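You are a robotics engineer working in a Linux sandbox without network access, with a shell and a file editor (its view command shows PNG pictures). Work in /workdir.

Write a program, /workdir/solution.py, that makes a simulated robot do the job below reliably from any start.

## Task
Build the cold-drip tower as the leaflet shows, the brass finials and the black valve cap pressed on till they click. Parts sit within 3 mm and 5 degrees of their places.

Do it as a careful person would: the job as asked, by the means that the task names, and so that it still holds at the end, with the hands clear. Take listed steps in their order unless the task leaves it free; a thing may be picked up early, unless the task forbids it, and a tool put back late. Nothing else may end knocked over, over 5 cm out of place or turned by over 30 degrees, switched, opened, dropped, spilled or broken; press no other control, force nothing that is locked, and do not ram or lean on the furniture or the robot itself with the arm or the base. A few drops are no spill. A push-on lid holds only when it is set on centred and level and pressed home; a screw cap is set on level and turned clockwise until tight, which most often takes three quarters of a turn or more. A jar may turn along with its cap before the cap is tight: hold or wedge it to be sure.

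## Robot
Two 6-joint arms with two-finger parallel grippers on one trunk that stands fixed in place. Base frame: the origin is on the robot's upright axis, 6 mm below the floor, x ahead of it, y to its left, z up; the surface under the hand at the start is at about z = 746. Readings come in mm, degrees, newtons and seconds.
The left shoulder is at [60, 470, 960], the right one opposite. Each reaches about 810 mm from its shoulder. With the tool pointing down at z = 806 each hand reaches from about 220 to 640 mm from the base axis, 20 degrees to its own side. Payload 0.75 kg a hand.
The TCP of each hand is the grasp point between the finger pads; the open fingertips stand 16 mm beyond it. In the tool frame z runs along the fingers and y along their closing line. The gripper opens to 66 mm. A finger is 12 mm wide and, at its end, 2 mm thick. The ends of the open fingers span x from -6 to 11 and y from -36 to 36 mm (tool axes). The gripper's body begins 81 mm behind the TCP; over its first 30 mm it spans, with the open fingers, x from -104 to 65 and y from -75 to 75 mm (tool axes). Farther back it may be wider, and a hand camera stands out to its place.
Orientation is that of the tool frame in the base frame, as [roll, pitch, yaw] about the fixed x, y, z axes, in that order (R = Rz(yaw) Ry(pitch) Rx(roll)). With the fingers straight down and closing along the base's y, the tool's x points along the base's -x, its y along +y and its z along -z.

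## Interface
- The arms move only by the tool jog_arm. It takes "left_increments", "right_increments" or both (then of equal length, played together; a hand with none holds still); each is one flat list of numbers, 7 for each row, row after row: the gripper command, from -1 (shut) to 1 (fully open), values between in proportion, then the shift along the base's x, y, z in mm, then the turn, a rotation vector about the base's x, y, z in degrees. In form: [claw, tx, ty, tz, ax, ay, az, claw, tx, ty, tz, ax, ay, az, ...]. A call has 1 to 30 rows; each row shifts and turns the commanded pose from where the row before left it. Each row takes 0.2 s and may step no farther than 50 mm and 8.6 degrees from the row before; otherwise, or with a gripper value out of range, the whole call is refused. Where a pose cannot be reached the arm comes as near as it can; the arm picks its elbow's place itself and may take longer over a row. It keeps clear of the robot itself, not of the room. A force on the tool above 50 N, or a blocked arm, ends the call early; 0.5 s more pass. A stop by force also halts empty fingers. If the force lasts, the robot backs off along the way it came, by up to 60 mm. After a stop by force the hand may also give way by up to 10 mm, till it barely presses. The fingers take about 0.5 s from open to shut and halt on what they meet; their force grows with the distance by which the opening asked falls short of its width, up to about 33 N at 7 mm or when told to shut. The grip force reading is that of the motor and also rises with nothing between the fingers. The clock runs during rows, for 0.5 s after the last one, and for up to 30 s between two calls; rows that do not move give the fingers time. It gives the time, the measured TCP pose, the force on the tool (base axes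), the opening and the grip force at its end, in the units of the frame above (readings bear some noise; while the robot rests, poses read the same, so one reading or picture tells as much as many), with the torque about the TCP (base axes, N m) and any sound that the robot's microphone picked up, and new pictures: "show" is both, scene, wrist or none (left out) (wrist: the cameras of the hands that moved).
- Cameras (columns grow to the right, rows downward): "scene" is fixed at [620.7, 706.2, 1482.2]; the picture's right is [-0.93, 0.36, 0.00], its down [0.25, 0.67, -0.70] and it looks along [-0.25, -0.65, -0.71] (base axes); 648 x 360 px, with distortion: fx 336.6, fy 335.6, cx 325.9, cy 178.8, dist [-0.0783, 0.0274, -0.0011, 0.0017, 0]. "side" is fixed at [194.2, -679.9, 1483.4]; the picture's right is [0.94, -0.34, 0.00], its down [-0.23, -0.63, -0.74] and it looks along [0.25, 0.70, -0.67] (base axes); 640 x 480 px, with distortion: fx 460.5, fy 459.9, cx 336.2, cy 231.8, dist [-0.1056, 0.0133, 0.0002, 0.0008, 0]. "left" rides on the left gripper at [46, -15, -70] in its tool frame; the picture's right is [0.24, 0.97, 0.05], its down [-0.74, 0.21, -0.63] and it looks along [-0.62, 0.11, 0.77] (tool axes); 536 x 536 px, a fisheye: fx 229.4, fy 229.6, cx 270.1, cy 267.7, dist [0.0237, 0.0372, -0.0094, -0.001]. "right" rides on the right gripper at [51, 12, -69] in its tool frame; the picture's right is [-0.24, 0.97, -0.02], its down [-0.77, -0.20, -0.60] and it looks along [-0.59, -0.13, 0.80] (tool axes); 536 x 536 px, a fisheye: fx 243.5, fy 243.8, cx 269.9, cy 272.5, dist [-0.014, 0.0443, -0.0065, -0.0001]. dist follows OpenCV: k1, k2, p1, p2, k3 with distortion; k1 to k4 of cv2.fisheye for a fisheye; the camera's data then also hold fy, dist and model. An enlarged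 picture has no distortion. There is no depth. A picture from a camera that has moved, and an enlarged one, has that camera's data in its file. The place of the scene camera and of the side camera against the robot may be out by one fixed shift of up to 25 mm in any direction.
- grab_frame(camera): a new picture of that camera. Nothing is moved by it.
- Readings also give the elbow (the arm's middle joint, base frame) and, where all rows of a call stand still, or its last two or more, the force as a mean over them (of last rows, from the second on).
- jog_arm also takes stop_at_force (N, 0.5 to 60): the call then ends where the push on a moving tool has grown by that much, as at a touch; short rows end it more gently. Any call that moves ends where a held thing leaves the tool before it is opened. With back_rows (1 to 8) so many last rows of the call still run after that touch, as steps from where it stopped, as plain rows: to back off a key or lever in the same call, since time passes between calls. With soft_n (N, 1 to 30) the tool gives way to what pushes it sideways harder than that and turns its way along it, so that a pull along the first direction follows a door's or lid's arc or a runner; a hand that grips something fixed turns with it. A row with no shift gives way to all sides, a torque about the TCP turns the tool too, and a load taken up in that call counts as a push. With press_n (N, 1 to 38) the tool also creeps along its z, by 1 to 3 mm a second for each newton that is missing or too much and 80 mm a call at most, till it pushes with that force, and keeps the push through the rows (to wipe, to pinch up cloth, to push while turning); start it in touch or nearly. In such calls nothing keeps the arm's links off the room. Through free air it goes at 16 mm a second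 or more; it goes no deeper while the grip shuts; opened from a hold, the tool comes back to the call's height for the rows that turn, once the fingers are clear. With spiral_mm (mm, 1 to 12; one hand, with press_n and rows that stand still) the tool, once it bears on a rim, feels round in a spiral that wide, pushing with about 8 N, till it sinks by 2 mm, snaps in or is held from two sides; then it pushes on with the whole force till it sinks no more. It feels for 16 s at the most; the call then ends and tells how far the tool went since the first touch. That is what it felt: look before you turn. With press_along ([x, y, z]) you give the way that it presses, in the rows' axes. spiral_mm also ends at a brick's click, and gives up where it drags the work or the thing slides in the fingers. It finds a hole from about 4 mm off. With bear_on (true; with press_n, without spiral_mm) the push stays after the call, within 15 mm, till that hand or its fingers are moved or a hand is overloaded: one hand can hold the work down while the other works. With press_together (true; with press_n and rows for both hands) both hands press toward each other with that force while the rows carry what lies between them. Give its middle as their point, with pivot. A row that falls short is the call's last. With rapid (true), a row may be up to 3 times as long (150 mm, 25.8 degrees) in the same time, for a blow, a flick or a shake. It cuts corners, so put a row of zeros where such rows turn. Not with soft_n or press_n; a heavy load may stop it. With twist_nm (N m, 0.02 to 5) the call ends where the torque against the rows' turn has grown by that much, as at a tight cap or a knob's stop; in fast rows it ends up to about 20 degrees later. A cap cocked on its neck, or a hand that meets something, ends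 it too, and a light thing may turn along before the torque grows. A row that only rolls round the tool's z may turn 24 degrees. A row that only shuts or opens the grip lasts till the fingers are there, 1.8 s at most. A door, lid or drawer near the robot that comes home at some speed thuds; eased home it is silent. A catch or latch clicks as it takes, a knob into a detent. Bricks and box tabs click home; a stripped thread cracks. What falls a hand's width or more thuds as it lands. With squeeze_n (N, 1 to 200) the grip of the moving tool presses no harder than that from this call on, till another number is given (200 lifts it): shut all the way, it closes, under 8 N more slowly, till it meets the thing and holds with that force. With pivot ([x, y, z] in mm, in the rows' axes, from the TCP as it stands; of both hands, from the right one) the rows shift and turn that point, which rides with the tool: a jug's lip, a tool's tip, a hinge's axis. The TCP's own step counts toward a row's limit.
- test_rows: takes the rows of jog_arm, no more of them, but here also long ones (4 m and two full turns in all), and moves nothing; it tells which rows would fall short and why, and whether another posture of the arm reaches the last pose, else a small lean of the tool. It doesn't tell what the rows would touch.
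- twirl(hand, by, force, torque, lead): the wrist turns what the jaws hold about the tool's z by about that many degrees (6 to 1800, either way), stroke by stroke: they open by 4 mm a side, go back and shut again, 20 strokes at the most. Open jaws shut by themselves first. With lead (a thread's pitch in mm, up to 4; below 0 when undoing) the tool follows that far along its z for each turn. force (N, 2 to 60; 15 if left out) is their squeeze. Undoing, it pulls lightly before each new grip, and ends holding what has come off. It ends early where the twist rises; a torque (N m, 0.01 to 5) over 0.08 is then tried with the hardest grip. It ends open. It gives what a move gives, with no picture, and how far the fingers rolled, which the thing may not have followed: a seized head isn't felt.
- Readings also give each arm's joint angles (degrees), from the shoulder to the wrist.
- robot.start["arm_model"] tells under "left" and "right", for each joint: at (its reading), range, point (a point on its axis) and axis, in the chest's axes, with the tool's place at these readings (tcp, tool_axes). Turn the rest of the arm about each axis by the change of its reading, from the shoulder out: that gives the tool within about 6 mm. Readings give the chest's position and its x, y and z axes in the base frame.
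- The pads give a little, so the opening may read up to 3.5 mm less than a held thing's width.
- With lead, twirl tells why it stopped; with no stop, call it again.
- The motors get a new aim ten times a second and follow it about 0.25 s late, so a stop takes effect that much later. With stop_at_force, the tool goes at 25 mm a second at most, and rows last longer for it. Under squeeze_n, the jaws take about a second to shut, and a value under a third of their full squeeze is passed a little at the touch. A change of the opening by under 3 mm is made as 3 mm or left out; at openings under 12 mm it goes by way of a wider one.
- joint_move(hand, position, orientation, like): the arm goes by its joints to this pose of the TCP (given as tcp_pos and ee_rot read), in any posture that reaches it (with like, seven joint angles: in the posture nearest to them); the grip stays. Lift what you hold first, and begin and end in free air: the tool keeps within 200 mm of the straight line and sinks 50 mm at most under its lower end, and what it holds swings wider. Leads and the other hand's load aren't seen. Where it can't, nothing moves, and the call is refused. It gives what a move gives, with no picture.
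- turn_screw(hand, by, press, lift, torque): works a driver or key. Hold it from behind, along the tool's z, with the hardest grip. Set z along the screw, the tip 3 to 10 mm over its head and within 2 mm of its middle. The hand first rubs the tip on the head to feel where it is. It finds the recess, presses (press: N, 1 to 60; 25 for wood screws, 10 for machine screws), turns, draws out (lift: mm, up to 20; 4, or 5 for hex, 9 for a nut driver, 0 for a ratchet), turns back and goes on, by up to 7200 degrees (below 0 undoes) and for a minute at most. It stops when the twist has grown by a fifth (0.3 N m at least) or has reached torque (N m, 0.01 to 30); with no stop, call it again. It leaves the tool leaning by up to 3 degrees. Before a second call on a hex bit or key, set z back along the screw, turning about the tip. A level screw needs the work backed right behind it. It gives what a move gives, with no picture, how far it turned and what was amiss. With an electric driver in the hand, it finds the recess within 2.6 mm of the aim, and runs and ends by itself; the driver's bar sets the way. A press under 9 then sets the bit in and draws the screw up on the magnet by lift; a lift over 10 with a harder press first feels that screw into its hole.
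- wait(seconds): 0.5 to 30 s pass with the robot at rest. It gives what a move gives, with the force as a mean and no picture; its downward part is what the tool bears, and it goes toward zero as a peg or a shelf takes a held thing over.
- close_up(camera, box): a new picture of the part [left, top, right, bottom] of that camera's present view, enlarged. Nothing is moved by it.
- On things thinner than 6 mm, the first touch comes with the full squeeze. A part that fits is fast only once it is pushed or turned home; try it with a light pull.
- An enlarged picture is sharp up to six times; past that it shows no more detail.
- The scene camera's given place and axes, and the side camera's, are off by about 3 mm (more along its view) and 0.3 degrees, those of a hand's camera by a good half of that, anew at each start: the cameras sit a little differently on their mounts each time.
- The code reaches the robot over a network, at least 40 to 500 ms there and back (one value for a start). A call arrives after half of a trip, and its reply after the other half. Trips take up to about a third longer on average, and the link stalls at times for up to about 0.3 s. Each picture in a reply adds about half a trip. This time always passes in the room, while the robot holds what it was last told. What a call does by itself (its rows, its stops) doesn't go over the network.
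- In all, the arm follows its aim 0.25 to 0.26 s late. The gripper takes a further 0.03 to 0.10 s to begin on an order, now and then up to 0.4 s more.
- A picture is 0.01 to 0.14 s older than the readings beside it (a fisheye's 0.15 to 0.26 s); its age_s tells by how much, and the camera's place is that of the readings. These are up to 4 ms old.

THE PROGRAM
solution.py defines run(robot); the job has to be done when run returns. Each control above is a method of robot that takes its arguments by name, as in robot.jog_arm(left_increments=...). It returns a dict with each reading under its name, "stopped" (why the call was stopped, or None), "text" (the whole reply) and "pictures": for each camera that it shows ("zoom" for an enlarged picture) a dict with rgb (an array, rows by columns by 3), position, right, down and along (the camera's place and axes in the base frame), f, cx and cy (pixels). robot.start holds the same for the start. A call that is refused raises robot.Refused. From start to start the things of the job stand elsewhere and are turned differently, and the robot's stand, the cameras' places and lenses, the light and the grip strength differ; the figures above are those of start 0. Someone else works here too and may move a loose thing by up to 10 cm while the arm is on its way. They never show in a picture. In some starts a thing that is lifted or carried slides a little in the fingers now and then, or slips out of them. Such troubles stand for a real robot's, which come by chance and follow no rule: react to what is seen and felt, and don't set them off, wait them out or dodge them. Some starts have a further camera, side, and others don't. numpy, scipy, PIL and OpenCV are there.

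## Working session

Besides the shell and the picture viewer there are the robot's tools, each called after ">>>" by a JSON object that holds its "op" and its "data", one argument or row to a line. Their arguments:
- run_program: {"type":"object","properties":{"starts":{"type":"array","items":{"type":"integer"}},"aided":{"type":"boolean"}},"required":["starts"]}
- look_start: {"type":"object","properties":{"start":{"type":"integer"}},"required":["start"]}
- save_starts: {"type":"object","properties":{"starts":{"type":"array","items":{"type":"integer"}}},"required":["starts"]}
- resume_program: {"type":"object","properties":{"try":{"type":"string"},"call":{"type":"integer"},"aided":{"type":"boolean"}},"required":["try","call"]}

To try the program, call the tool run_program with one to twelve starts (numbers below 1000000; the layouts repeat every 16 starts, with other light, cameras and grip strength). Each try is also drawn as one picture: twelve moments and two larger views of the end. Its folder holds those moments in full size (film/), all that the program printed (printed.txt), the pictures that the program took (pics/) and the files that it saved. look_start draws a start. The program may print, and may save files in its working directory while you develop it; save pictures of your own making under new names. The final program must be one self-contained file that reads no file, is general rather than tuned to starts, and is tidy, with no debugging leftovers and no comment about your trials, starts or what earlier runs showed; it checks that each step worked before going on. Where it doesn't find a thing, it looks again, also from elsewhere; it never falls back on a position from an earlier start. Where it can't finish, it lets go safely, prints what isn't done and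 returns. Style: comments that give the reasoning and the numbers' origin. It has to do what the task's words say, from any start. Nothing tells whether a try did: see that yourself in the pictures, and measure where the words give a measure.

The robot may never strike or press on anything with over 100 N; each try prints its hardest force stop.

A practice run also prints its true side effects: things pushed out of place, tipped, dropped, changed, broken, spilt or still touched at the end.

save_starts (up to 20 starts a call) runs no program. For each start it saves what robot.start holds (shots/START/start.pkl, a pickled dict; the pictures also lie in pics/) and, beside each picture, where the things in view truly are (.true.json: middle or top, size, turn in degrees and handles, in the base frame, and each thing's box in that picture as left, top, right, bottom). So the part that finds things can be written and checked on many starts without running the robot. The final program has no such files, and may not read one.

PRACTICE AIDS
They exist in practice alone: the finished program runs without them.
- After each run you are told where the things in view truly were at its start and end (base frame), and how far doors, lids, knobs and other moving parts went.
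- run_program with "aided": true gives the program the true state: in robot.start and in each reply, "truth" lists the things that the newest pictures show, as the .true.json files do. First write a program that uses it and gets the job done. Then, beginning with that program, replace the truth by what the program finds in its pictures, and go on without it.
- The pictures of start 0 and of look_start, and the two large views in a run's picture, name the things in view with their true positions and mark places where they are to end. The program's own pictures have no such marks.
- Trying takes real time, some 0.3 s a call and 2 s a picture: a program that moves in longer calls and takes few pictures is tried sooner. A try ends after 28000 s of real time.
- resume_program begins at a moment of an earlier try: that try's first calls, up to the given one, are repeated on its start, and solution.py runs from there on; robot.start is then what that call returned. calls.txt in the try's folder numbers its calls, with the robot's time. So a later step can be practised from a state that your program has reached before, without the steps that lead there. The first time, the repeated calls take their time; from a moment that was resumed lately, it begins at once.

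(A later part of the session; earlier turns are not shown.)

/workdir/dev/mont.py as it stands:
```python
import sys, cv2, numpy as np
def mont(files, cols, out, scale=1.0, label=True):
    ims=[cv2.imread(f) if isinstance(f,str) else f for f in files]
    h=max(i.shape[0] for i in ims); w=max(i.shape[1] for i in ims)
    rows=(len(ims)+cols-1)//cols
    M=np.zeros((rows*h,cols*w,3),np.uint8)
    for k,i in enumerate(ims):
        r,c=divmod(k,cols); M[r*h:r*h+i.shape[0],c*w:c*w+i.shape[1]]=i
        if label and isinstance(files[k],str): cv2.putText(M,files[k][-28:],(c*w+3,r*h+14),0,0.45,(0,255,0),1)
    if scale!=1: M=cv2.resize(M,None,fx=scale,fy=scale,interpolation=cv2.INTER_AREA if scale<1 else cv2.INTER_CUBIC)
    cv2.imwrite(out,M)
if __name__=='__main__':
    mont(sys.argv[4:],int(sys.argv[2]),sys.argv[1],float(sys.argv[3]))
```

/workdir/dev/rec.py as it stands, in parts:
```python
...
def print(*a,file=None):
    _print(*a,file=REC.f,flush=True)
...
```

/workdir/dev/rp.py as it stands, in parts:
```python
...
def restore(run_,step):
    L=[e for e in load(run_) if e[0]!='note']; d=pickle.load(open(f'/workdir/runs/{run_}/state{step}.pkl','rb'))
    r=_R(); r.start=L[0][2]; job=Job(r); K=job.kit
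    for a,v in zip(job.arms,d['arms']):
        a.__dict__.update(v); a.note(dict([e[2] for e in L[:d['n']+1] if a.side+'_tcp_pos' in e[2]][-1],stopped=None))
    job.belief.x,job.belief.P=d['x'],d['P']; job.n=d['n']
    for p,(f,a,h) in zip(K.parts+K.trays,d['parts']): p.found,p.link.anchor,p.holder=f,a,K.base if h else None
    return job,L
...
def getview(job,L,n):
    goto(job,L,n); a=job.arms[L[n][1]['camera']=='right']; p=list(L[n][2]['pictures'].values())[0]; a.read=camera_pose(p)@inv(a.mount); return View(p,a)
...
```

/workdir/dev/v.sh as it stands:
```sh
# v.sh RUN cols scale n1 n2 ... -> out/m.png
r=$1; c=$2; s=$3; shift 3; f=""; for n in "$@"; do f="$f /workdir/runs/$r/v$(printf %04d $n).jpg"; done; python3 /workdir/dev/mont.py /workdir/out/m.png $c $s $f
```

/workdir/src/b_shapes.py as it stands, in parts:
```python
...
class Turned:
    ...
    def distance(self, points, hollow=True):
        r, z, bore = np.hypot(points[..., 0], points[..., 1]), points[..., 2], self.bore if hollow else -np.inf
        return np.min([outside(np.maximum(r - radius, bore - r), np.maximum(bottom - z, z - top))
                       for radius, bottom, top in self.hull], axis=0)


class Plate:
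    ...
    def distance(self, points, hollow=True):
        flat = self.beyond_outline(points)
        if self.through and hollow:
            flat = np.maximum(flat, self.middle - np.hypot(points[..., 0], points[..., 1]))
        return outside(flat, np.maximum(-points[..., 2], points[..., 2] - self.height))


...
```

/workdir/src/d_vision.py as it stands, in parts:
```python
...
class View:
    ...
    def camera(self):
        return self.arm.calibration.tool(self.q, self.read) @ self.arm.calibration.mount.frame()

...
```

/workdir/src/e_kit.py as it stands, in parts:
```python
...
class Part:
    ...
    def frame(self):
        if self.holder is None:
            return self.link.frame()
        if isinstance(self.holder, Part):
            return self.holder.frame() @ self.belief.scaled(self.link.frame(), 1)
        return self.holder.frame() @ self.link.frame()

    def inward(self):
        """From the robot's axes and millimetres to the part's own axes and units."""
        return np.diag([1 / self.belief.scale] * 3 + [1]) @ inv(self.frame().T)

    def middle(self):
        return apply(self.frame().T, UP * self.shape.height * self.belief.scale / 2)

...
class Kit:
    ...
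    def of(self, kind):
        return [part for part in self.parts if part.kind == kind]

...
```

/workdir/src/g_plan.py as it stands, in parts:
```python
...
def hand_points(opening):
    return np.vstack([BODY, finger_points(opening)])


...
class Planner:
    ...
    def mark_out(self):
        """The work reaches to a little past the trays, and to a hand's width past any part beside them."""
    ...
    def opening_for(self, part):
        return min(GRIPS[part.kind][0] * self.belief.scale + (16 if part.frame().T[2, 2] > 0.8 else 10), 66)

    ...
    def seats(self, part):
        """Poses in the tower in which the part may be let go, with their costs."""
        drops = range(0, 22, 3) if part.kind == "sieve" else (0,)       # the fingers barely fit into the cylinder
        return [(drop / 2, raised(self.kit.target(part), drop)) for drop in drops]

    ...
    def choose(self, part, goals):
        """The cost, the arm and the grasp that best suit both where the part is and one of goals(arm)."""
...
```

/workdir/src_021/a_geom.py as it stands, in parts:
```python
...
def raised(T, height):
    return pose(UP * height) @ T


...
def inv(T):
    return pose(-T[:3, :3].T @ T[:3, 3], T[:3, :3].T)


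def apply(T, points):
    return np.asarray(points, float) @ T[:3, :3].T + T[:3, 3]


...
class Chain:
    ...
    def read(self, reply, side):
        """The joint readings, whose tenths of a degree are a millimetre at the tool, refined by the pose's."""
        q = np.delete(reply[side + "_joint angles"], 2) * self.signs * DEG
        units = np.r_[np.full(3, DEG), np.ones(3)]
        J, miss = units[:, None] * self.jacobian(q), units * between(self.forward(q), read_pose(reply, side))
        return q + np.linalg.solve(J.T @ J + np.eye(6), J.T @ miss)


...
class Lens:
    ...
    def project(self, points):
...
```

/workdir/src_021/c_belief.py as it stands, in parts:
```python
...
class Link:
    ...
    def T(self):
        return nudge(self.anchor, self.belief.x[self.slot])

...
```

```bash
cd /workdir && cat src/b_shapes.py | sed -n 150,278p; sh dev/v.sh 022_start42 4 0.75 756 757 778 779 790 791 809 810
```

```text
class Fingers:
    """The outline of the open fingers that a hand's own camera sees (tool axes, measured in pictures)."""
    radius = height = 0
    LINES = np.array([[(0, 33, 16), (8, 33, 16)], [(-1, 33.1, 14), (-14.6, 36.7, -25)],
                      [(9.6, 35.3, 14), (15.9, 47.4, -16)]])

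    def edges(self, eye, spacing):
        lines = np.vstack([self.LINES, self.LINES * [1, -1, 1]])
        return np.vstack([np.linspace(a, b, 12) for a, b in lines]), np.repeat(unit(lines[:, 1] - lines[:, 0]), 12, 0)

    def hides(self, points, eye, margin):
        return np.zeros(len(points), bool)


def outside(a, b):
    """Signed distance from a corner, given those from its two faces."""
    return np.hypot(np.maximum(a, 0), np.maximum(b, 0)) + np.minimum(np.maximum(a, b), 0)


def slab(points, eye, bottom, top):
    """Where, in plan, the lines from the points to the eye enter and leave a level layer."""
    d = eye - points
    dz = np.where(np.abs(d[:, 2]) < 1e-6, 1e-6, d[:, 2])
    t = np.sort(np.column_stack([bottom - points[:, 2], top - points[:, 2]]) / dz[:, None], axis=1)
    t = np.clip(t, 0, 1)
    return (points + d * t[:, :1])[:, :2], (points + d * t[:, 1:])[:, :2], t[:, 1] > t[:, 0]


def rod(radius, bottom, top, foot=0.6, head=0.6):
    """The side of a cylinder with both edges broken."""
    return [(radius - foot, bottom, 0), (radius, bottom + foot, 0), (radius, top - head, 0), (radius - head, top, 0)]


def solid(profile):
    return [(0, profile[0][1], 0)] + profile + [(0, profile[-1][1], 0)]


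def knob(radius, bottom, top, high, wide):
    return solid(rod(radius, bottom, top)[:2] + [(radius, top - high, 0), (radius - 0.3 * wide, top - 0.3 * high, 0),
                                                 (radius - wide, top, 0)])


def socketed(profile):
    return [(5.35, 9, 0), (5.35, 0, 1)] + profile[1:]


def collar(radius, bottom, top):
    return [(27.5, top, 0), (27.5, bottom, 0), (radius, bottom, 0), (radius, top, 0), (27.5, top, 0), (27.5, bottom, 0)]


def mouth(radius, top):
    return [(radius, top, 1), (radius - 2.5, top, 1), (radius - 2.5, top - 9, 0)]


SHAPES = {
    "tray": Plate([(138, 133, 0), (-138, 133, 0), (-138, -133, 0), (138, -133, 0)], 12, TRAY),
    "base": Plate(CORNERS, 26, 24, middle=37.25),
    "shelf": Plate(CORNERS, 17, 10, middle=28.35, through=True),
    "dark post": Turned([solid(rod(5, 0, 138, 1.5)[:2] + [(5, 15.5, 0)] + rod(9.5, 15.5, 112.5) + [(5, 112.5, 0)]
                               + rod(5, 0, 138, head=1.5)[2:])], [(0, 9.5, 16, 112), (0, 5, 1.2, 136.8)]),
    "pale post": Turned([socketed(solid(rod(9.5, 0, 96) + [(5, 96, 0)] + rod(5, 0, 118.5, head=1.5)[2:]))],
                        [(0, 9.5, 0.5, 95.5), (0, 5, 90, 117.3)]),
    "stem": Turned([solid(rod(5, 0, 113.5, 3, 1.5))], [(0, 5, 2.6, 112.3)]),
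    "finial": Turned([socketed(knob(10.5, 0, 22.2, 3, 3.5))], [(0, 10.5, 0.5, 19.7)], [(10.5, 0, 22.2)]),
    "cap": Turned([socketed(knob(12.1, 0, 18, 4, 4.7))], [(0, 12.1, 0.5, 14.7)], [(12.1, 0, 18)]),
    "sieve": Turned([[(0, 0, 0), (23.5, 0, 0), (23.5, 1.3, 1), (2, 1.3, 0), (2, 41.8, 0)],
                     knob(6.4, 41.8, 56.5, 1.5, 1.5)], [(0, 23.5, 0, 1.3), (0, 2, 0, 43), (0, 6.4, 42.3, 55.5)]),
    "dish": Turned([[(0, 0, 0), (22.7, 0, 0), (23.9, 1.2, 0), (23.9, 6, 0), (29, 6, 0), (29, 18, 1), (26.9, 18, 1),
                     (26.9, 9, 0)]], [(0, 23.5, 0.5, 7), (0, 29, 6, 8), (26.9, 29, 6, 18)]),
    "lid": Turned([[(0, 0, 0), (22.4, 0, 0), (23.6, 1.2, 0), (23.6, 6, 0), (29, 6, 0), (29, 16.1, 0), (28, 17.1, 0),
                    (5.75, 17.1, 1), (5.75, 0, 0)]], [(5.75, 23.2, 0.5, 8), (5.75, 29, 6, 16.4)]),
    "carafe": Turned([], [], [(36.3, 0, 49), (30, 49, 57), (23.2, 49, 78)],
                     glass=[[(0, 0, 0), (34.8, 0, 0), (36.3, 1.5, 0), (36.3, 43.6, 0), (23.2, 61, 0)] + mouth(23.2, 78)]),
    "cylinder": Turned([collar(32.4, 16, 21)], [(27.5, 32.4, 16, 21)], [(27.5, 0, 70), (32.4, 16, 21)],
                       glass=[[(0, 0, 0), (27.5, 0, 0)] + mouth(27.5, 70)], bore=25),
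    "tank": Turned([collar(32.3, 11.3, 15), [(0, 3, 0), (9, 3, 0), (9, 28.7, 1), (5.6, 28.7, 1), (5.6, 20, 0)]],
                   [(27.5, 32.3, 11.3, 15), (5.6, 9, 3, 28.7)], [(27.2, 0, 85), (38, 16, 62), (33, 11, 68)],
                   glass=[[(0, 0, 0), (27.5, 0, 0), (27.5, 11, 0)],
                          [(32, 15, 0), (38, 23, 0), (38, 55.7, 0), (27.2, 68.5, 0)] + mouth(27.2, 85)]),
}

# How the parts look from above: where on them (radius, heights) the colour is read; that colour
# against the trays' wood, as logarithms of brightness, redness and yellowness; how strong their edges are.
LOOKS = {
    "base": (48, (24,), (-0.45, 0.1, 0.0), 0.5),
    "shelf": (40, (10,), (-0.45, 0.1, 0.0), 0.5),
    "dark post": (0, (40, 60, 80, 100), (-0.9, 0.27, 0.26), 0.48),
    "pale post": (0, (25, 45, 65, 85), (0.1, -0.05, 0.0), 0.40),
    "stem": (0, (40, 60, 80, 100), (-0.75, 0.28, 1.2), 0.5),
    "finial": (5, (0, 4), (-0.65, 0.23, 1.0), 0.5),
    "cap": (5, (2, 8), (-0.8, -0.18, -0.36), 0.7),
    "sieve": (15, (2,), (0.3, -0.21, -0.44), 0.42),
    "dish": (15, (10,), (0.47, -0.19, -0.36), 0.57),
    "lid": (18, (17,), (-0.33, 0.1, 0.0), 0.57),
    "carafe": (15, (35,), (0.17, -0.12, -0.22), 0.28),
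    "cylinder": (12, (45,), (0.0, -0.11, -0.2), 0.44),
    "tank": (18, (50,), (0.12, -0.11, -0.18), 0.32),
}

# The angles from upright at which a fallen part can rest, if not just upright, on its side and upside down.
TILTS = {"base": (0,), "shelf": (0,), "dark post": (0, 90), "pale post": (0, 90), "stem": (0, 90), "sieve": (0, 108),
         "cylinder": (0, 95, 180)}

# Glass has faint edges: a match of this quality will do for it.
FAINT = {"carafe": 0.22, "cylinder": 0.3, "tank": 0.28}

# The stem leans about in its seat, by some such angle (degrees); all else stands square.
WOBBLE = {"stem": 1.7}

# The leaflet's steps: the part, the place of its origin on the base, and the stages of its way down.
# A stage names the earlier steps whose parts guide it, and how far above its place it meets them.
STEPS = [
    ("base", UP * 0),
    ("carafe", UP * 20.5, ([0], 3.5)),
    *[("dark post", corner + UP * 6.6, ([0], 17)) for corner in CORNERS],
    ("shelf", UP * 119.4, ([2, 3, 4], 25.4)),
    ("cylinder", UP * 113.8, ([5], 16)),
    ("sieve", UP * 117.9, ([6], 66)),
    ("dish", UP * 178, ([6], 6)),
    *[("pale post", corner + UP * 129.3, ([2 + k], 15.3)) for k, corner in enumerate(CORNERS)],
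    ("shelf", UP * 225.4, ([9, 10, 11], 22.4)),
    *[("finial", corner + UP * 235.4, ([9 + k], 12.4)) for k, corner in enumerate(CORNERS)],
    ("tank", UP * 224.1, ([12], 11.3)),
    ("stem", UP * 226.2, ([16], 26.4)),
    ("lid", UP * 303, ([17], 36.7), ([16], 6)),
    ("cap", UP * 328.5, ([17], 11.2)),
]
```

View /workdir/out/m.png

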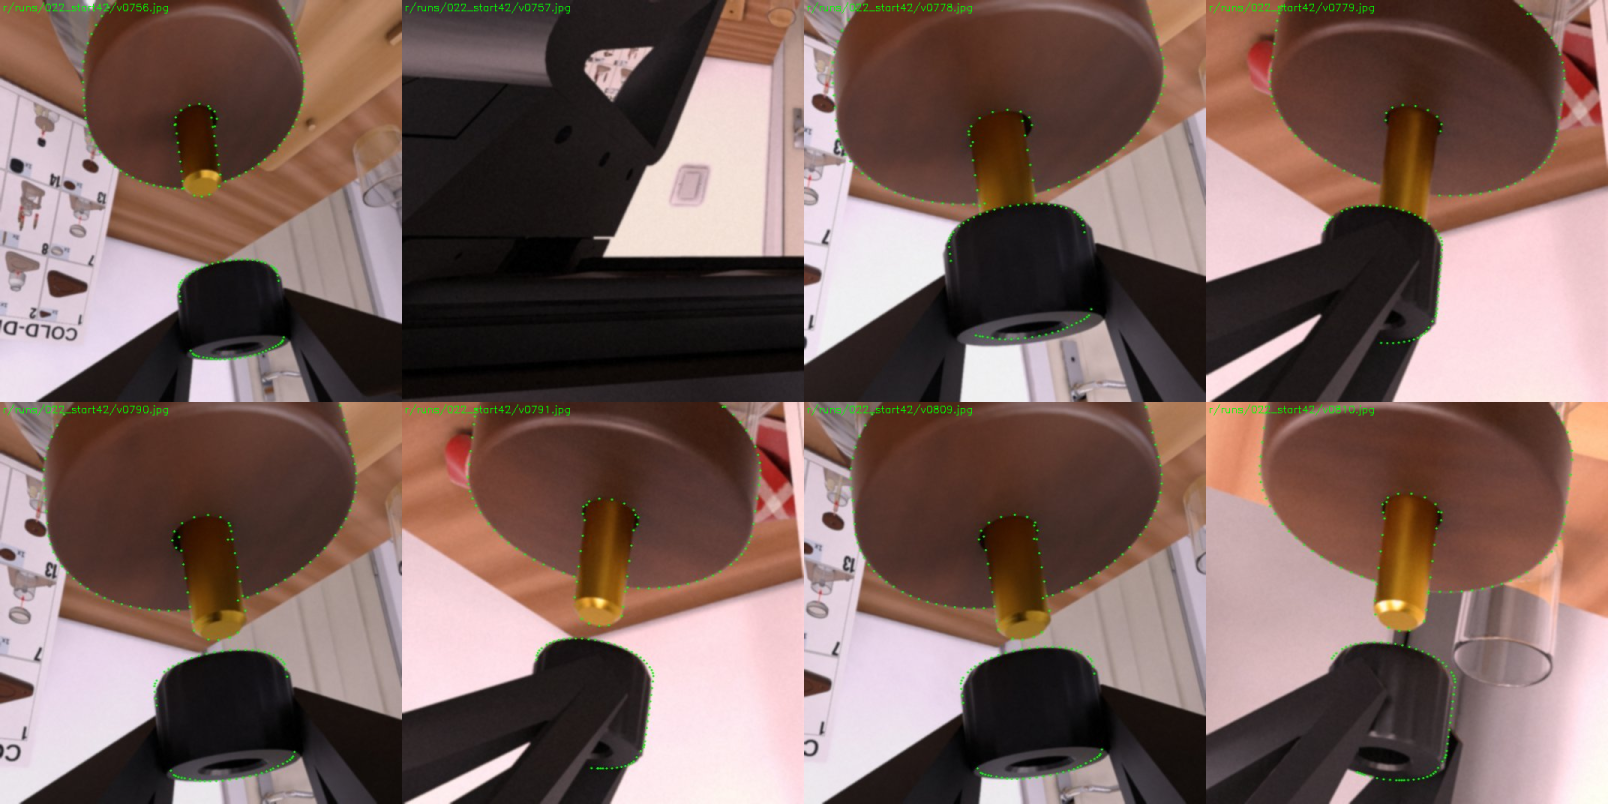

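```bash
cd /workdir && sh dev/v.sh 022_start42 4 0.75 738 741 747; grep -n "TROUBLE\|missing" runs/022_start42/trace.txt | head; ls runs/022_start42/pics | head -40 | tr '\n' ' '
```

```text
1:missing [] scale 1.069
509:TROUBLE cap it does not go in 833
589:TROUBLE cap it does not go in 930
668:TROUBLE cap it does not go in 1024
748:TROUBLE cap it does not go in 1121
822:TROUBLE cap it does not go in 1200
899:TROUBLE cap it does not go in 1288
975:TROUBLE cap it does not go in 1373
1051:TROUBLE cap it does not go in 1458
000_left.json 000_left.png 000_right.json 000_right.png 000_scene.json 000_scene.png 000_side.json 000_side.png 007_left.json 007_left.png 009_left.json 009_left.png 012_left.json 012_left.png 014_left.json 014_left.png 016_left.json 016_left.png 019_right.json 019_right.png 021_right.json 021_right.png 023_right.json 023_right.png 026_right.json 026_right.png 028_right.json 028_right.png 031_left.json 031_left.png 033_left.json 033_left.png 035_left.json 035_left.png 039_right.json 039_right.png 041_right.json 041_right.png 044_right.json 044_right.png 
```

View /workdir/out/m.png

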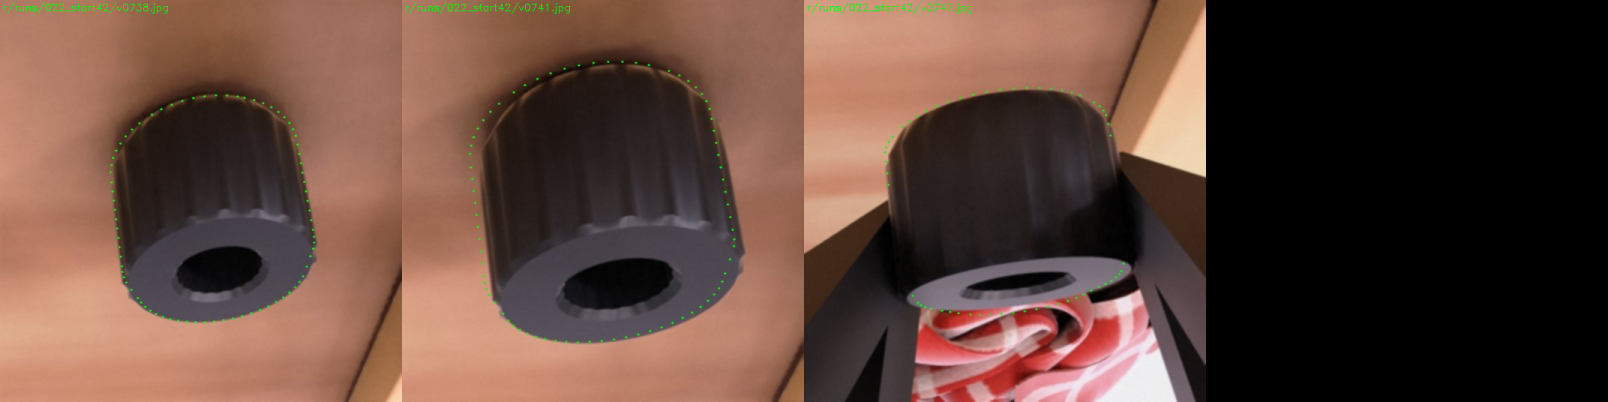

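```bash
cd /workdir && cat dev/rp.py dev/t55.py; for r in 020 021 022; do ls -d runs/${r}_* | sed 's/.*start//' | tr '\n' ' '; echo; done
```

```text
# job,L = restore(run,step): job state (current src) at stateN.pkl; goto(job,L,n) notes replies up to call n; getview(job,L,n)
exec(open('/workdir/dev/off.py').read())
class _R:
    class Refused(Exception): pass
    def note(s,*a): pass
    look=mark=note
REC=_R()
def restore(run_,step):
    L=[e for e in load(run_) if e[0]!='note']; d=pickle.load(open(f'/workdir/runs/{run_}/state{step}.pkl','rb'))
    r=_R(); r.start=L[0][2]; job=Job(r); K=job.kit
    for a,v in zip(job.arms,d['arms']):
        a.__dict__.update(v); a.note(dict([e[2] for e in L[:d['n']+1] if a.side+'_tcp_pos' in e[2]][-1],stopped=None))
    job.belief.x,job.belief.P=d['x'],d['P']; job.n=d['n']
    for p,(f,a,h) in zip(K.parts+K.trays,d['parts']): p.found,p.link.anchor,p.holder=f,a,K.base if h else None
    return job,L
def goto(job,L,n):
    for e in L[job.n+1:n+1]:
        for a in job.arms:
            if a.side+'_increments' in e[1] or e[1].get('hand')==a.side and 'time' in e[2]: a.note(dict(e[2],stopped=None))
    job.n=n
def getview(job,L,n):
    goto(job,L,n); a=job.arms[L[n][1]['camera']=='right']; p=list(L[n][2]['pictures'].values())[0]; a.read=camera_pose(p)@inv(a.mount); return View(p,a)
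def truth_at(L,n,s):
    return [true_pose(t,s) for t in L[n][2].get('truth',[]) if t['name'] in NAMES]
# re-run the first find on recorded surveys; prints weakest merits and differences
exec(open('/workdir/dev/rp.py').read())
for r in sys.argv[1:]:
    job,L=restore(r,0); K=job.kit; x,P=job.belief.x.copy(),job.belief.P.copy(); N=job.n; job.n=0; t=time.time()
    V=[getview(job,L,n) for n in range(N+1) if L[n][0]=='grab_frame']; job.belief.x,job.belief.P=x,P
    old=[(p.kind,p.frame().T[:3,3]) for p in K.parts if p.found]
    for p in K.parts: p.found=isinstance(p.shape,Plate)
    off={}; c=K.candidates
    def cand(v,k): off[k]=c(v,k); return off[k]
    K.candidates=cand; [K.find(K.posed(V),[p for p in K.parts if not p.found and p.shape.height+p.shape.radius>l]) for l in (40,0)]; o=[]
    for k in off:
        ps=[p for p in K.of(k) if p.found]; m=min([max(m for m,T in off[k] if np.linalg.norm((T-p.frame().T)[:3,3])<1) for p in ps]+[9])
        nx=max([m for m,T in off[k] if all(np.hypot(*(T-p.frame().T)[:2,3])>p.shape.radius+.6*SHAPES[k].radius for p in K.parts if p.found)]+[0])
        d=max([min(np.linalg.norm(q-p.frame().T[:3,3]) for kk,q in old if kk==k) for p in ps]+[0])
        if len(ps)<len(K.of(k)) or d>3 or m<.7 or m-nx<.2: o.append('%s %d/%d%s%s'%(k[:4],100*m,100*nx,' d%d'%d if d>3 else '',' MISS'*(len(ps)<len(K.of(k)))))
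    print(r,'%.0fs'%(time.time()-t),*o,sep=', ',flush=True)
    if os.environ.get('K'):
        k=os.environ['K']; print('old',[q for kk,q in old if kk==k]); print('true',{tuple(t['centre']) for e in L[:N] for t in e[2].get('truth',[]) if NAMES.get(t['name'])==k})
        for m,T in off[k][:5]: print('%.2f'%m,T[:3,3],[x[2:] for x in K.dbg if (x[1]==T[:3,3]).all()][0])
        for x in K.dbg:
            if x[0]==k and abs(x[1][1]-296)<25 and abs(x[1][0]-582)<25: print(x)
        print([round(x[2],2) for x in K.dbg if x[0]==k][-1]); W=K.posed(V)
        T=pose([582.5,296.5,752]); print(K.scan(W,SHAPES[k],T,1,7)[1].max())
0 10 13 2 28 3 
1 10 11 14 4 5 6 7 8 9 
33 34 36 37 38 40 41 42 43 44 46 47 
```

```bash
cd /workdir && cat > dev/t56.py <<'E'
# crops of small parts (finials, cap) from survey pictures: one row per run
exec(open('/workdir/dev/rp.py').read())
rows=[]
for r in sys.argv[1:]:
    try: job,L=restore(r,0)
    except Exception as e: print(r,'none'); continue
    K=job.kit; N=job.n; job.n=0; x,P=job.belief.x.copy(),job.belief.P.copy()
    V=[getview(job,L,n) for n in range(N+1) if L[n][0]=='grab_frame']; job.belief.x,job.belief.P=x,P
    row=[]
    for p in K.of('finial')+K.of('cap')+K.of('lid')+K.of('dish'):
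        im=np.zeros((120,120,3),np.uint8)
        if p.found:
            c=[(apply(inv(v.camera().T),p.middle()),v) for v in V]
            c=[(np.linalg.norm(m),v.lens.project(m[None])[0],v) for m,v in c if m[2]>.6*np.linalg.norm(m)]
            c=[e for e in c if e[2].free[int(e[1][1]),int(e[1][0])]]
            d,px,v=min(c,key=lambda e:e[0]); h=(p.shape.radius+12)*v.lens.f[0]/d
            M=np.array([[h/60,0,px[0]-h],[0,h/60,px[1]-h]]); im=cv2.warpAffine(np.clip(v.colour[:,:,::-1],0,255).astype(np.uint8),M,(120,120),flags=cv2.WARP_INVERSE_MAP|cv2.INTER_CUBIC)[::-1,::-1].copy()
        row.append(im)
    row=np.hstack(row); cv2.putText(row,r[9:],(2,14),0,.5,(0,255,0),1); rows.append(row)
if len(rows)%2: rows.append(rows[0]*0)
cv2.imwrite('/workdir/out/m.png',np.vstack([np.hstack(rows[i:i+2]) for i in range(0,len(rows),2)]))
E
python3 dev/t56.py 020_start0 021_start1 022_start33 020_start2 022_start34 020_start3 021_start4 022_start36 021_start5 022_start37 021_start6 022_start38 021_start7 021_start8 021_start9 021_start10 022_start42 021_start11 022_start43 020_start28 020_start13 021_start14 022_start46 022_start47
```

```text
(no output)
```

View /workdir/out/m.png

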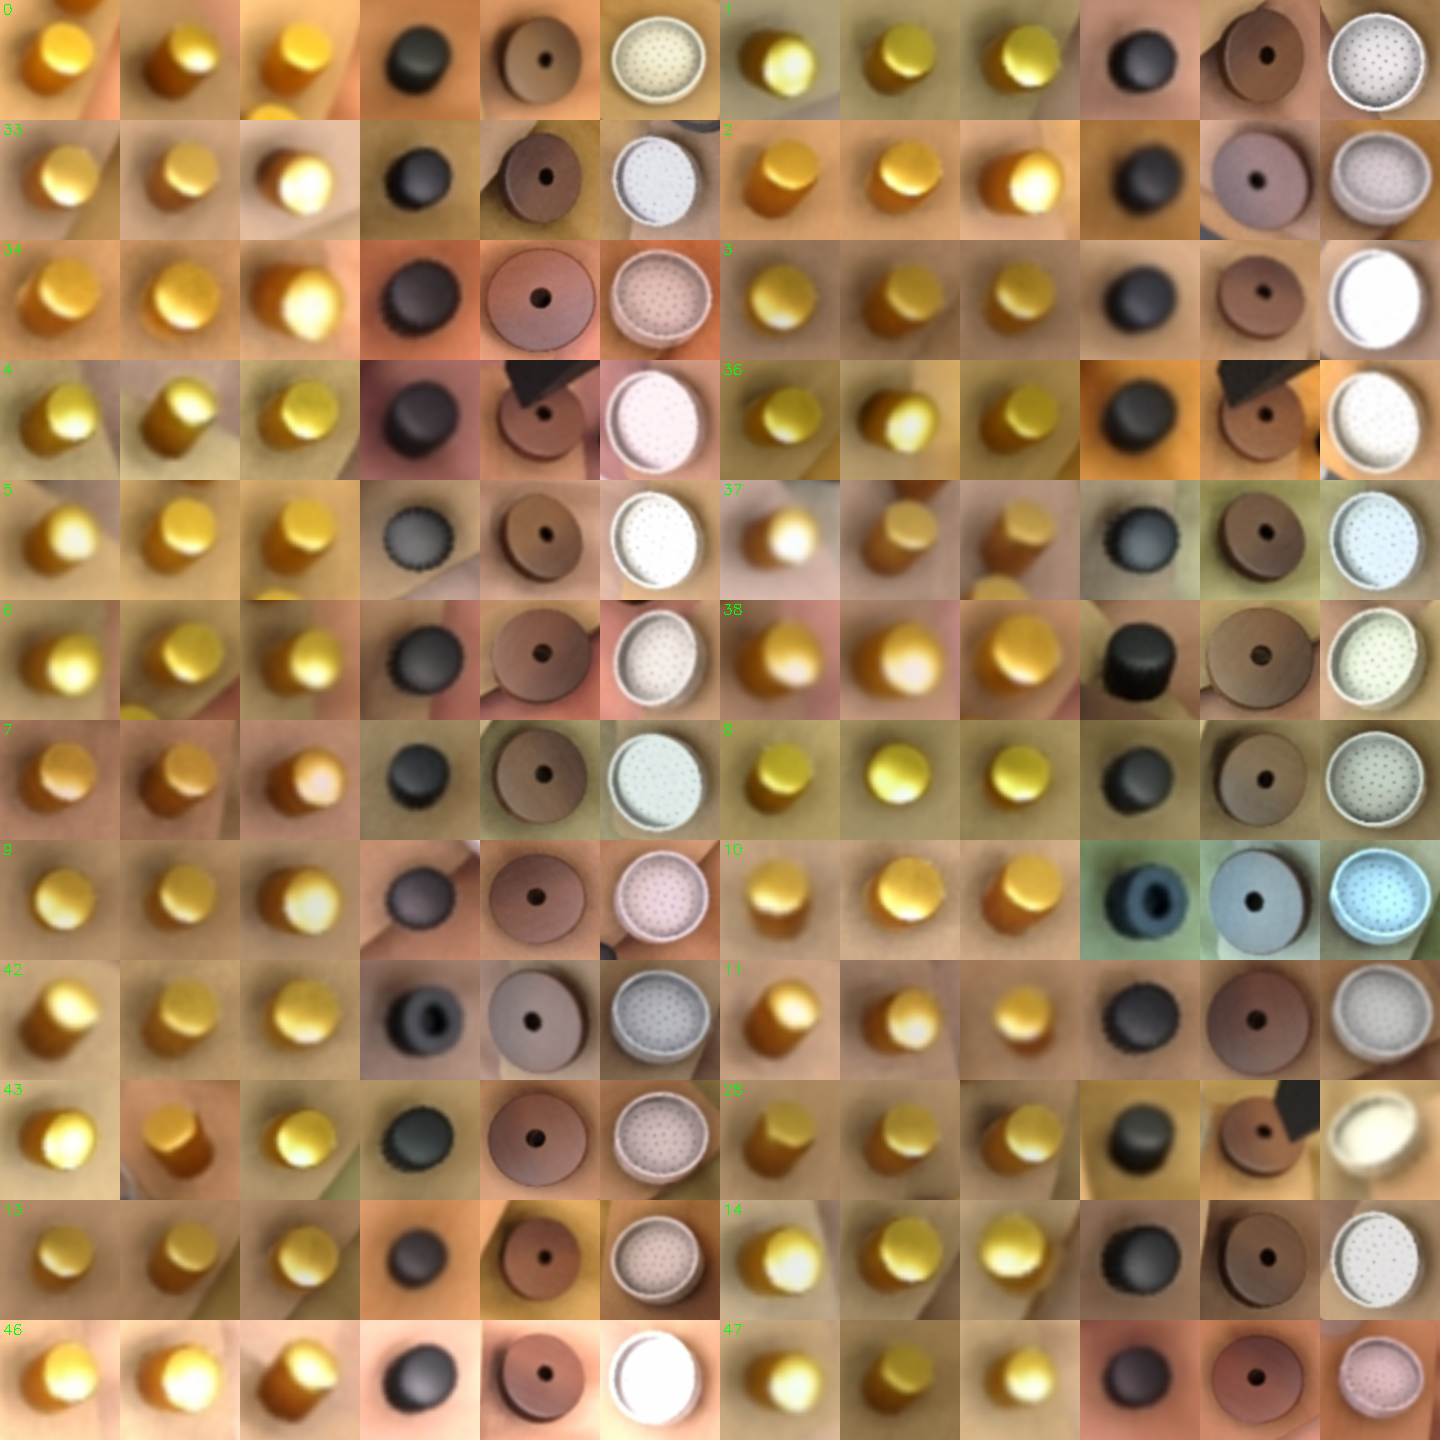

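```bash
cd /workdir
grep -v "^  File\|^    \|~~\|\^^" runs/022_start47/trace.txt | tail -22 | cut -c1-140; for s in 34 37; do echo; grep -v "^  File\|^    \|~~\|\^^" runs/022_start$s/trace.txt | tail -14 | cut -c1-140; done; sh dev/v.sh 022_start47 3 0.75 80 79
```

```text
  at grasp [-0.2  0.4  1.4]
  opening 41.8 of 43.3
   #55 r cara q64 s88 u1 d1.7
   #60 r base q74 s87 u0 d0.6, cara q55 s87 u0 d0.3
   #61 l base q79 s93 u4 d3.8, cara q55 s75 u2 d0.6
  miss [ 0.4 -1.8 27. ] tilt [-0.1  0.1]
   #63 r base q77 s87 u0 d0.3, cara q59 s88 u0 d0.2
   #64 l base q66 s88 u0 d0.2, cara q49 s70 u2 d0.3
  near [ 0.3 -0.7  1.9]
  down 0 [1.  0.6 1.5] [0.5 0.  1.9]
  down 0 [-0.1  1.3  0.4] [ 5.3  7.3 -2.8]
  in [-0.7 -0.9  0.5] [ 0.9  2.1 -0.2]
   #73 l base q70 s83 u0 d0.1, cara q57 s81 u0 d0.8
   #74 r base q77 s87 u1 d0.5, cara q61 s87 u1 d0.6
  left at [-0.7 -0.6  0.1  0.2 -0.1  0. ]
== step 2 call 74
dark post left lean 30 cost 1.1 inf
   #77 l dark q73 s96 u7 d7.6
   #80 l dark q13 s96 u0 d0.2!
TROUBLE dark post it is not where it was 80
TypeError: unsupported operand type(s) for +: 'function' and 'list'


   #521 r shel q82 s31 u0 d0.2, pale q80 s22 u0 d0.1, fini q87 s49 u1 d0.2
  near [-0.2 -0.4  3.1]
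  down 8 [-0.6 -0.8  0.3] [ 0.  -0.4  1.3]
  down 4 [-0.4 -0.7  0.5] [0.5 0.5 1.9]
  down 0 [ 0.6 -0.2 -0.2] [ 0.1 -1.6  3.7]
  in [ 0.6 -0.5 -0.3] [-0.3  1.1  0.4]
== step 15 call 530
finial left lean 15 cost 0.8 inf
  route shortfall 0.84 [34.  4.]
  barred
  route shortfall 0.84 [34.  4.]
TROUBLE finial no free way 531
TypeError: unsupported operand type(s) for +: 'function' and 'list'


  down 9 [-1.2  1.4 -0.6] [ 0.4  0.5 -0.1]
  down 0 [ 0.2 -1.4  0.2] [3.7 5.2 0.2]
  in [-0.8 -1.  -0.1] [-2.6 -3.7  0.7]
   #489 l shel q78 s32 u0 d0.1, pale q69 s58 u2 d0.3, pale q76 s44 u3 d0.2, pale q60 s63 u1 d0.1, shel q68 s90 u0 d0.4
   #490 r shel q0 s2 u0 d0.0!, pale q61 s26 u1 d0.5, pale q0 s12 u0 d0.0!, pale q91 s15 u3 d0.5, shel q69 s82 u0 d0.1
  left at [ 0.  -0.4 -0.3  0.  -0.   0. ]
== step 13 call 490
finial left lean 30 cost 2.2 inf
  route shortfall 0.84 [50.  1.]
  barred
  route shortfall 0.84 [50.  1.]
TROUBLE finial no free way 491
TypeError: unsupported operand type(s) for +: 'function' and 'list'
[ WARN:0@0.014] global loadsave.cpp:275 findDecoder imread_('/workdir/runs/022_start47/v0079.jpg'): can't open/read file: check file path/integrity
Traceback (most recent call last):
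  File "/workdir/dev/mont.py", line 13, in <module>
    mont(sys.argv[4:],int(sys.argv[2]),sys.argv[1],float(sys.argv[3]))
    ~~~~^^^^^^^^^^^^^^^^^^^^^^^^^^^^^^^^^^^^^^^^^^^^^^^^^^^^^^^^^^^^^^
  File "/workdir/dev/mont.py", line 4, in mont
    h=max(i.shape[0] for i in ims); w=max(i.shape[1] for i in ims)
  File "/workdir/dev/mont.py", line 4, in <genexpr>
    h=max(i.shape[0] for i in ims); w=max(i.shape[1] for i in ims)
          ^^^^^^^
AttributeError: 'NoneType' object has no attribute 'shape'
```

View /workdir/out/m.png

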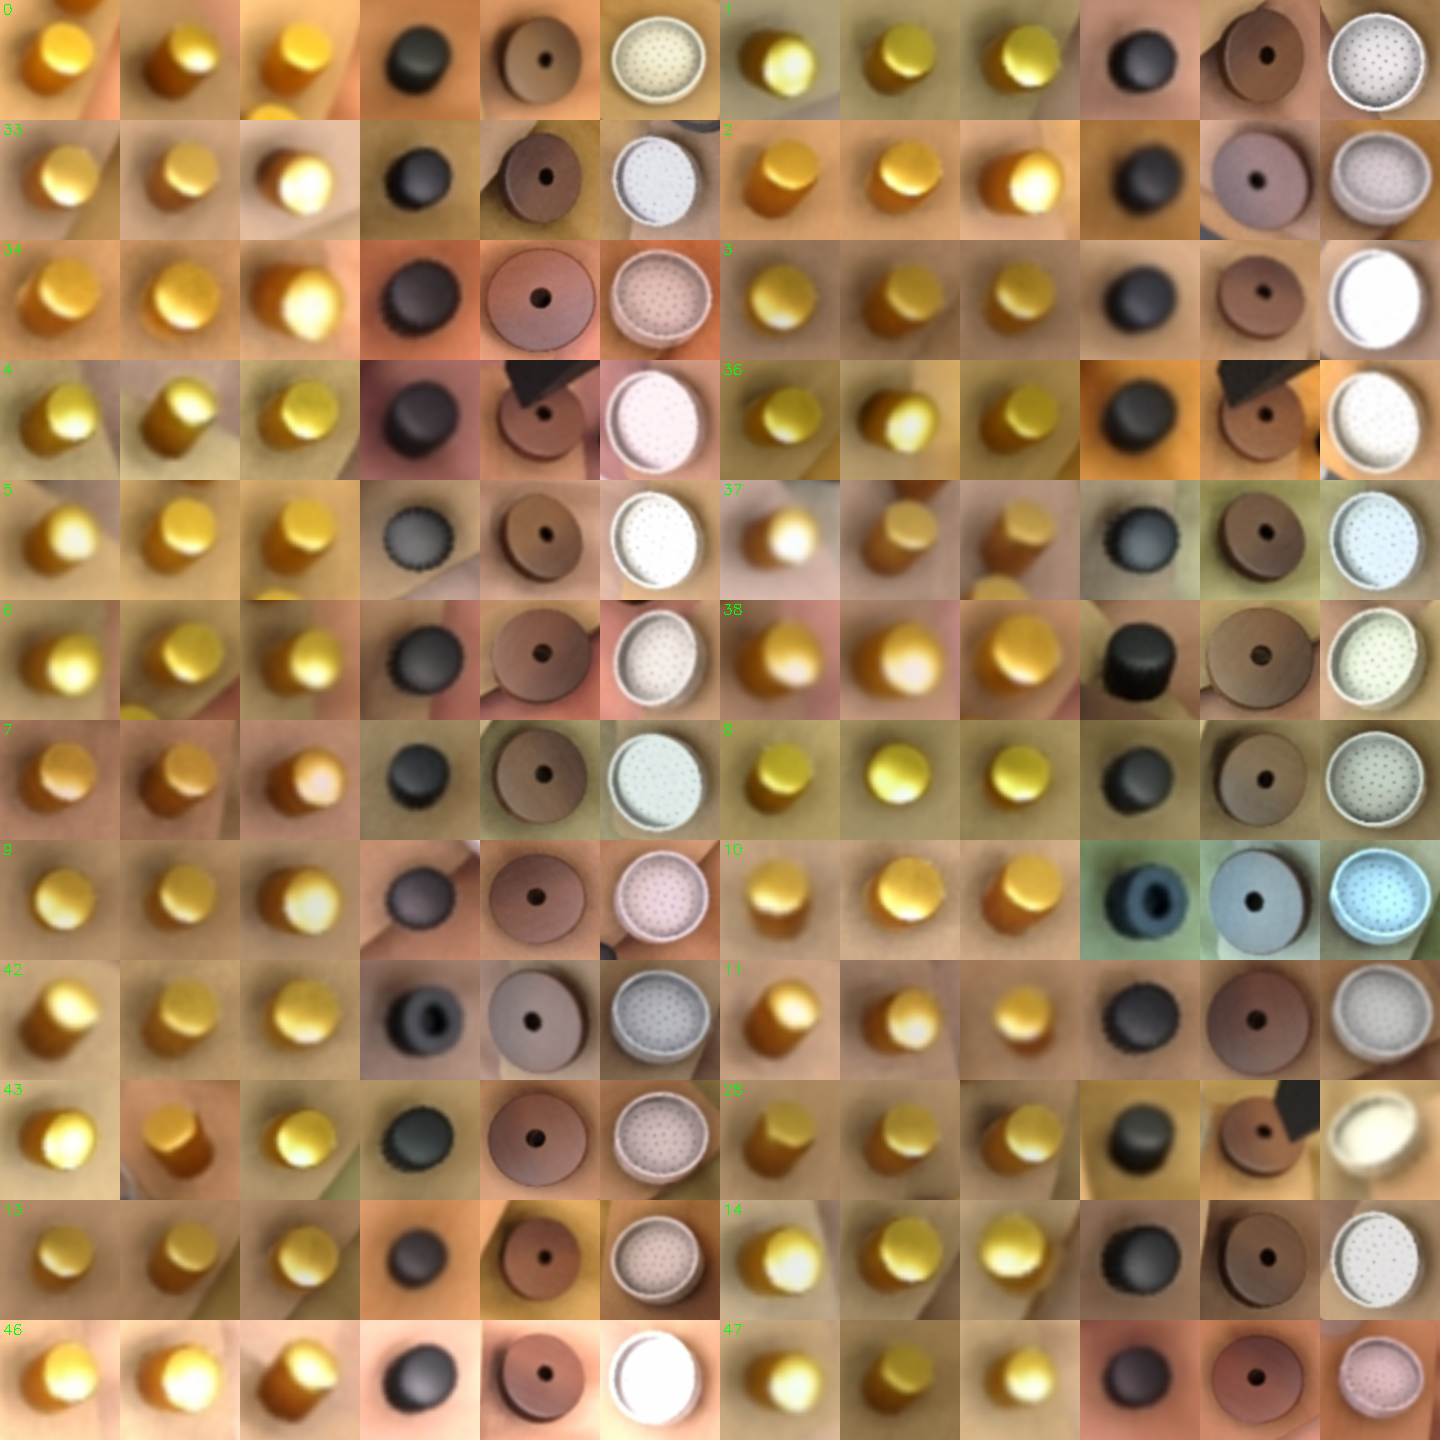

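```bash
cd /workdir && sh dev/v.sh 022_start47 3 0.6 77 80 && cat > dev/t57.py <<'E'
exec(open('/workdir/dev/rp.py').read())
for r,st in (('022_start34',15),('022_start37',13)):
    job,L=restore(r,st); K=job.kit; P=job.planner; P.mark_out(); part=K.parts[st]
    cost,arm,grasp=P.choose(part,lambda a:P.seats(part)); T=part.frame().T@grasp
    print(r,cost,arm.side,part.frame().T[:3,3],T[:3,2])
    for h in (0,20,40,60,80,120):
        pts=apply(raised(T,h),hand_points(66)); pts2=apply(raised(T,h),hand_points(P.opening_for(part)))
        d=[(round(float(p.shape.distance(apply(p.inward(),pts)).min())),round(float(p.shape.distance(apply(p.inward(),pts2)).min())),p.kind,hand_points(66)[p.shape.distance(apply(p.inward(),pts)).argmin()].round()) for p in K.parts if p.found and p is not part]
        print(h,sorted(d,key=lambda e:e[0])[:2])
E
python3 dev/t57.py
```

```text
022_start34 0.7939164770448411 left [370.3  201.84 752.77] [ 0.2  -0.17 -0.97]
0 [(10, 20, 'base', array([ -2., -36.,  12.])), (11, 18, 'dark post', array([-25., -58., -53.]))]
20 [(7, 12, 'shelf', array([-25., -58., -61.])), (11, 18, 'dark post', array([-25., -58., -53.]))]
40 [(4, 11, 'shelf', array([-25., -58., -53.])), (10, 10, 'shelf', array([-113.,  -22., -140.]))]
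60 [(6, 13, 'shelf', array([-20., -55., -37.])), (8, 8, 'shelf', array([-113.,  -22., -116.]))]
80 [(7, 7, 'shelf', array([-113.,  -22.,  -92.])), (11, 19, 'shelf', array([-14., -49., -21.]))]
120 [(11, 17, 'pale post', array([-25., -58., -53.])), (11, 14, 'shelf', array([-25., -58., -69.]))]
022_start37 2.1907327130210033 left [374.67  88.76 765.34] [ 0.43 -0.25 -0.87]
0 [(1, 14, 'base', array([ -1., -35.,  16.])), (7, 15, 'dark post', array([-17., -52., -29.]))]
20 [(6, 11, 'shelf', array([-25., -58., -53.])), (7, 15, 'dark post', array([-17., -52., -29.]))]
40 [(1, 8, 'shelf', array([-20., -55., -37.])), (7, 16, 'dark post', array([-17., -52., -29.]))]
60 [(1, 11, 'shelf', array([-17., -52., -29.])), (7, 15, 'pale post', array([-17., -52., -29.]))]
80 [(4, 15, 'shelf', array([ -8., -43.,  -5.])), (7, 15, 'pale post', array([-17., -52., -29.]))]
120 [(7, 15, 'pale post', array([-17., -52., -29.])), (9, 14, 'shelf', array([-25., -58., -61.]))]
```

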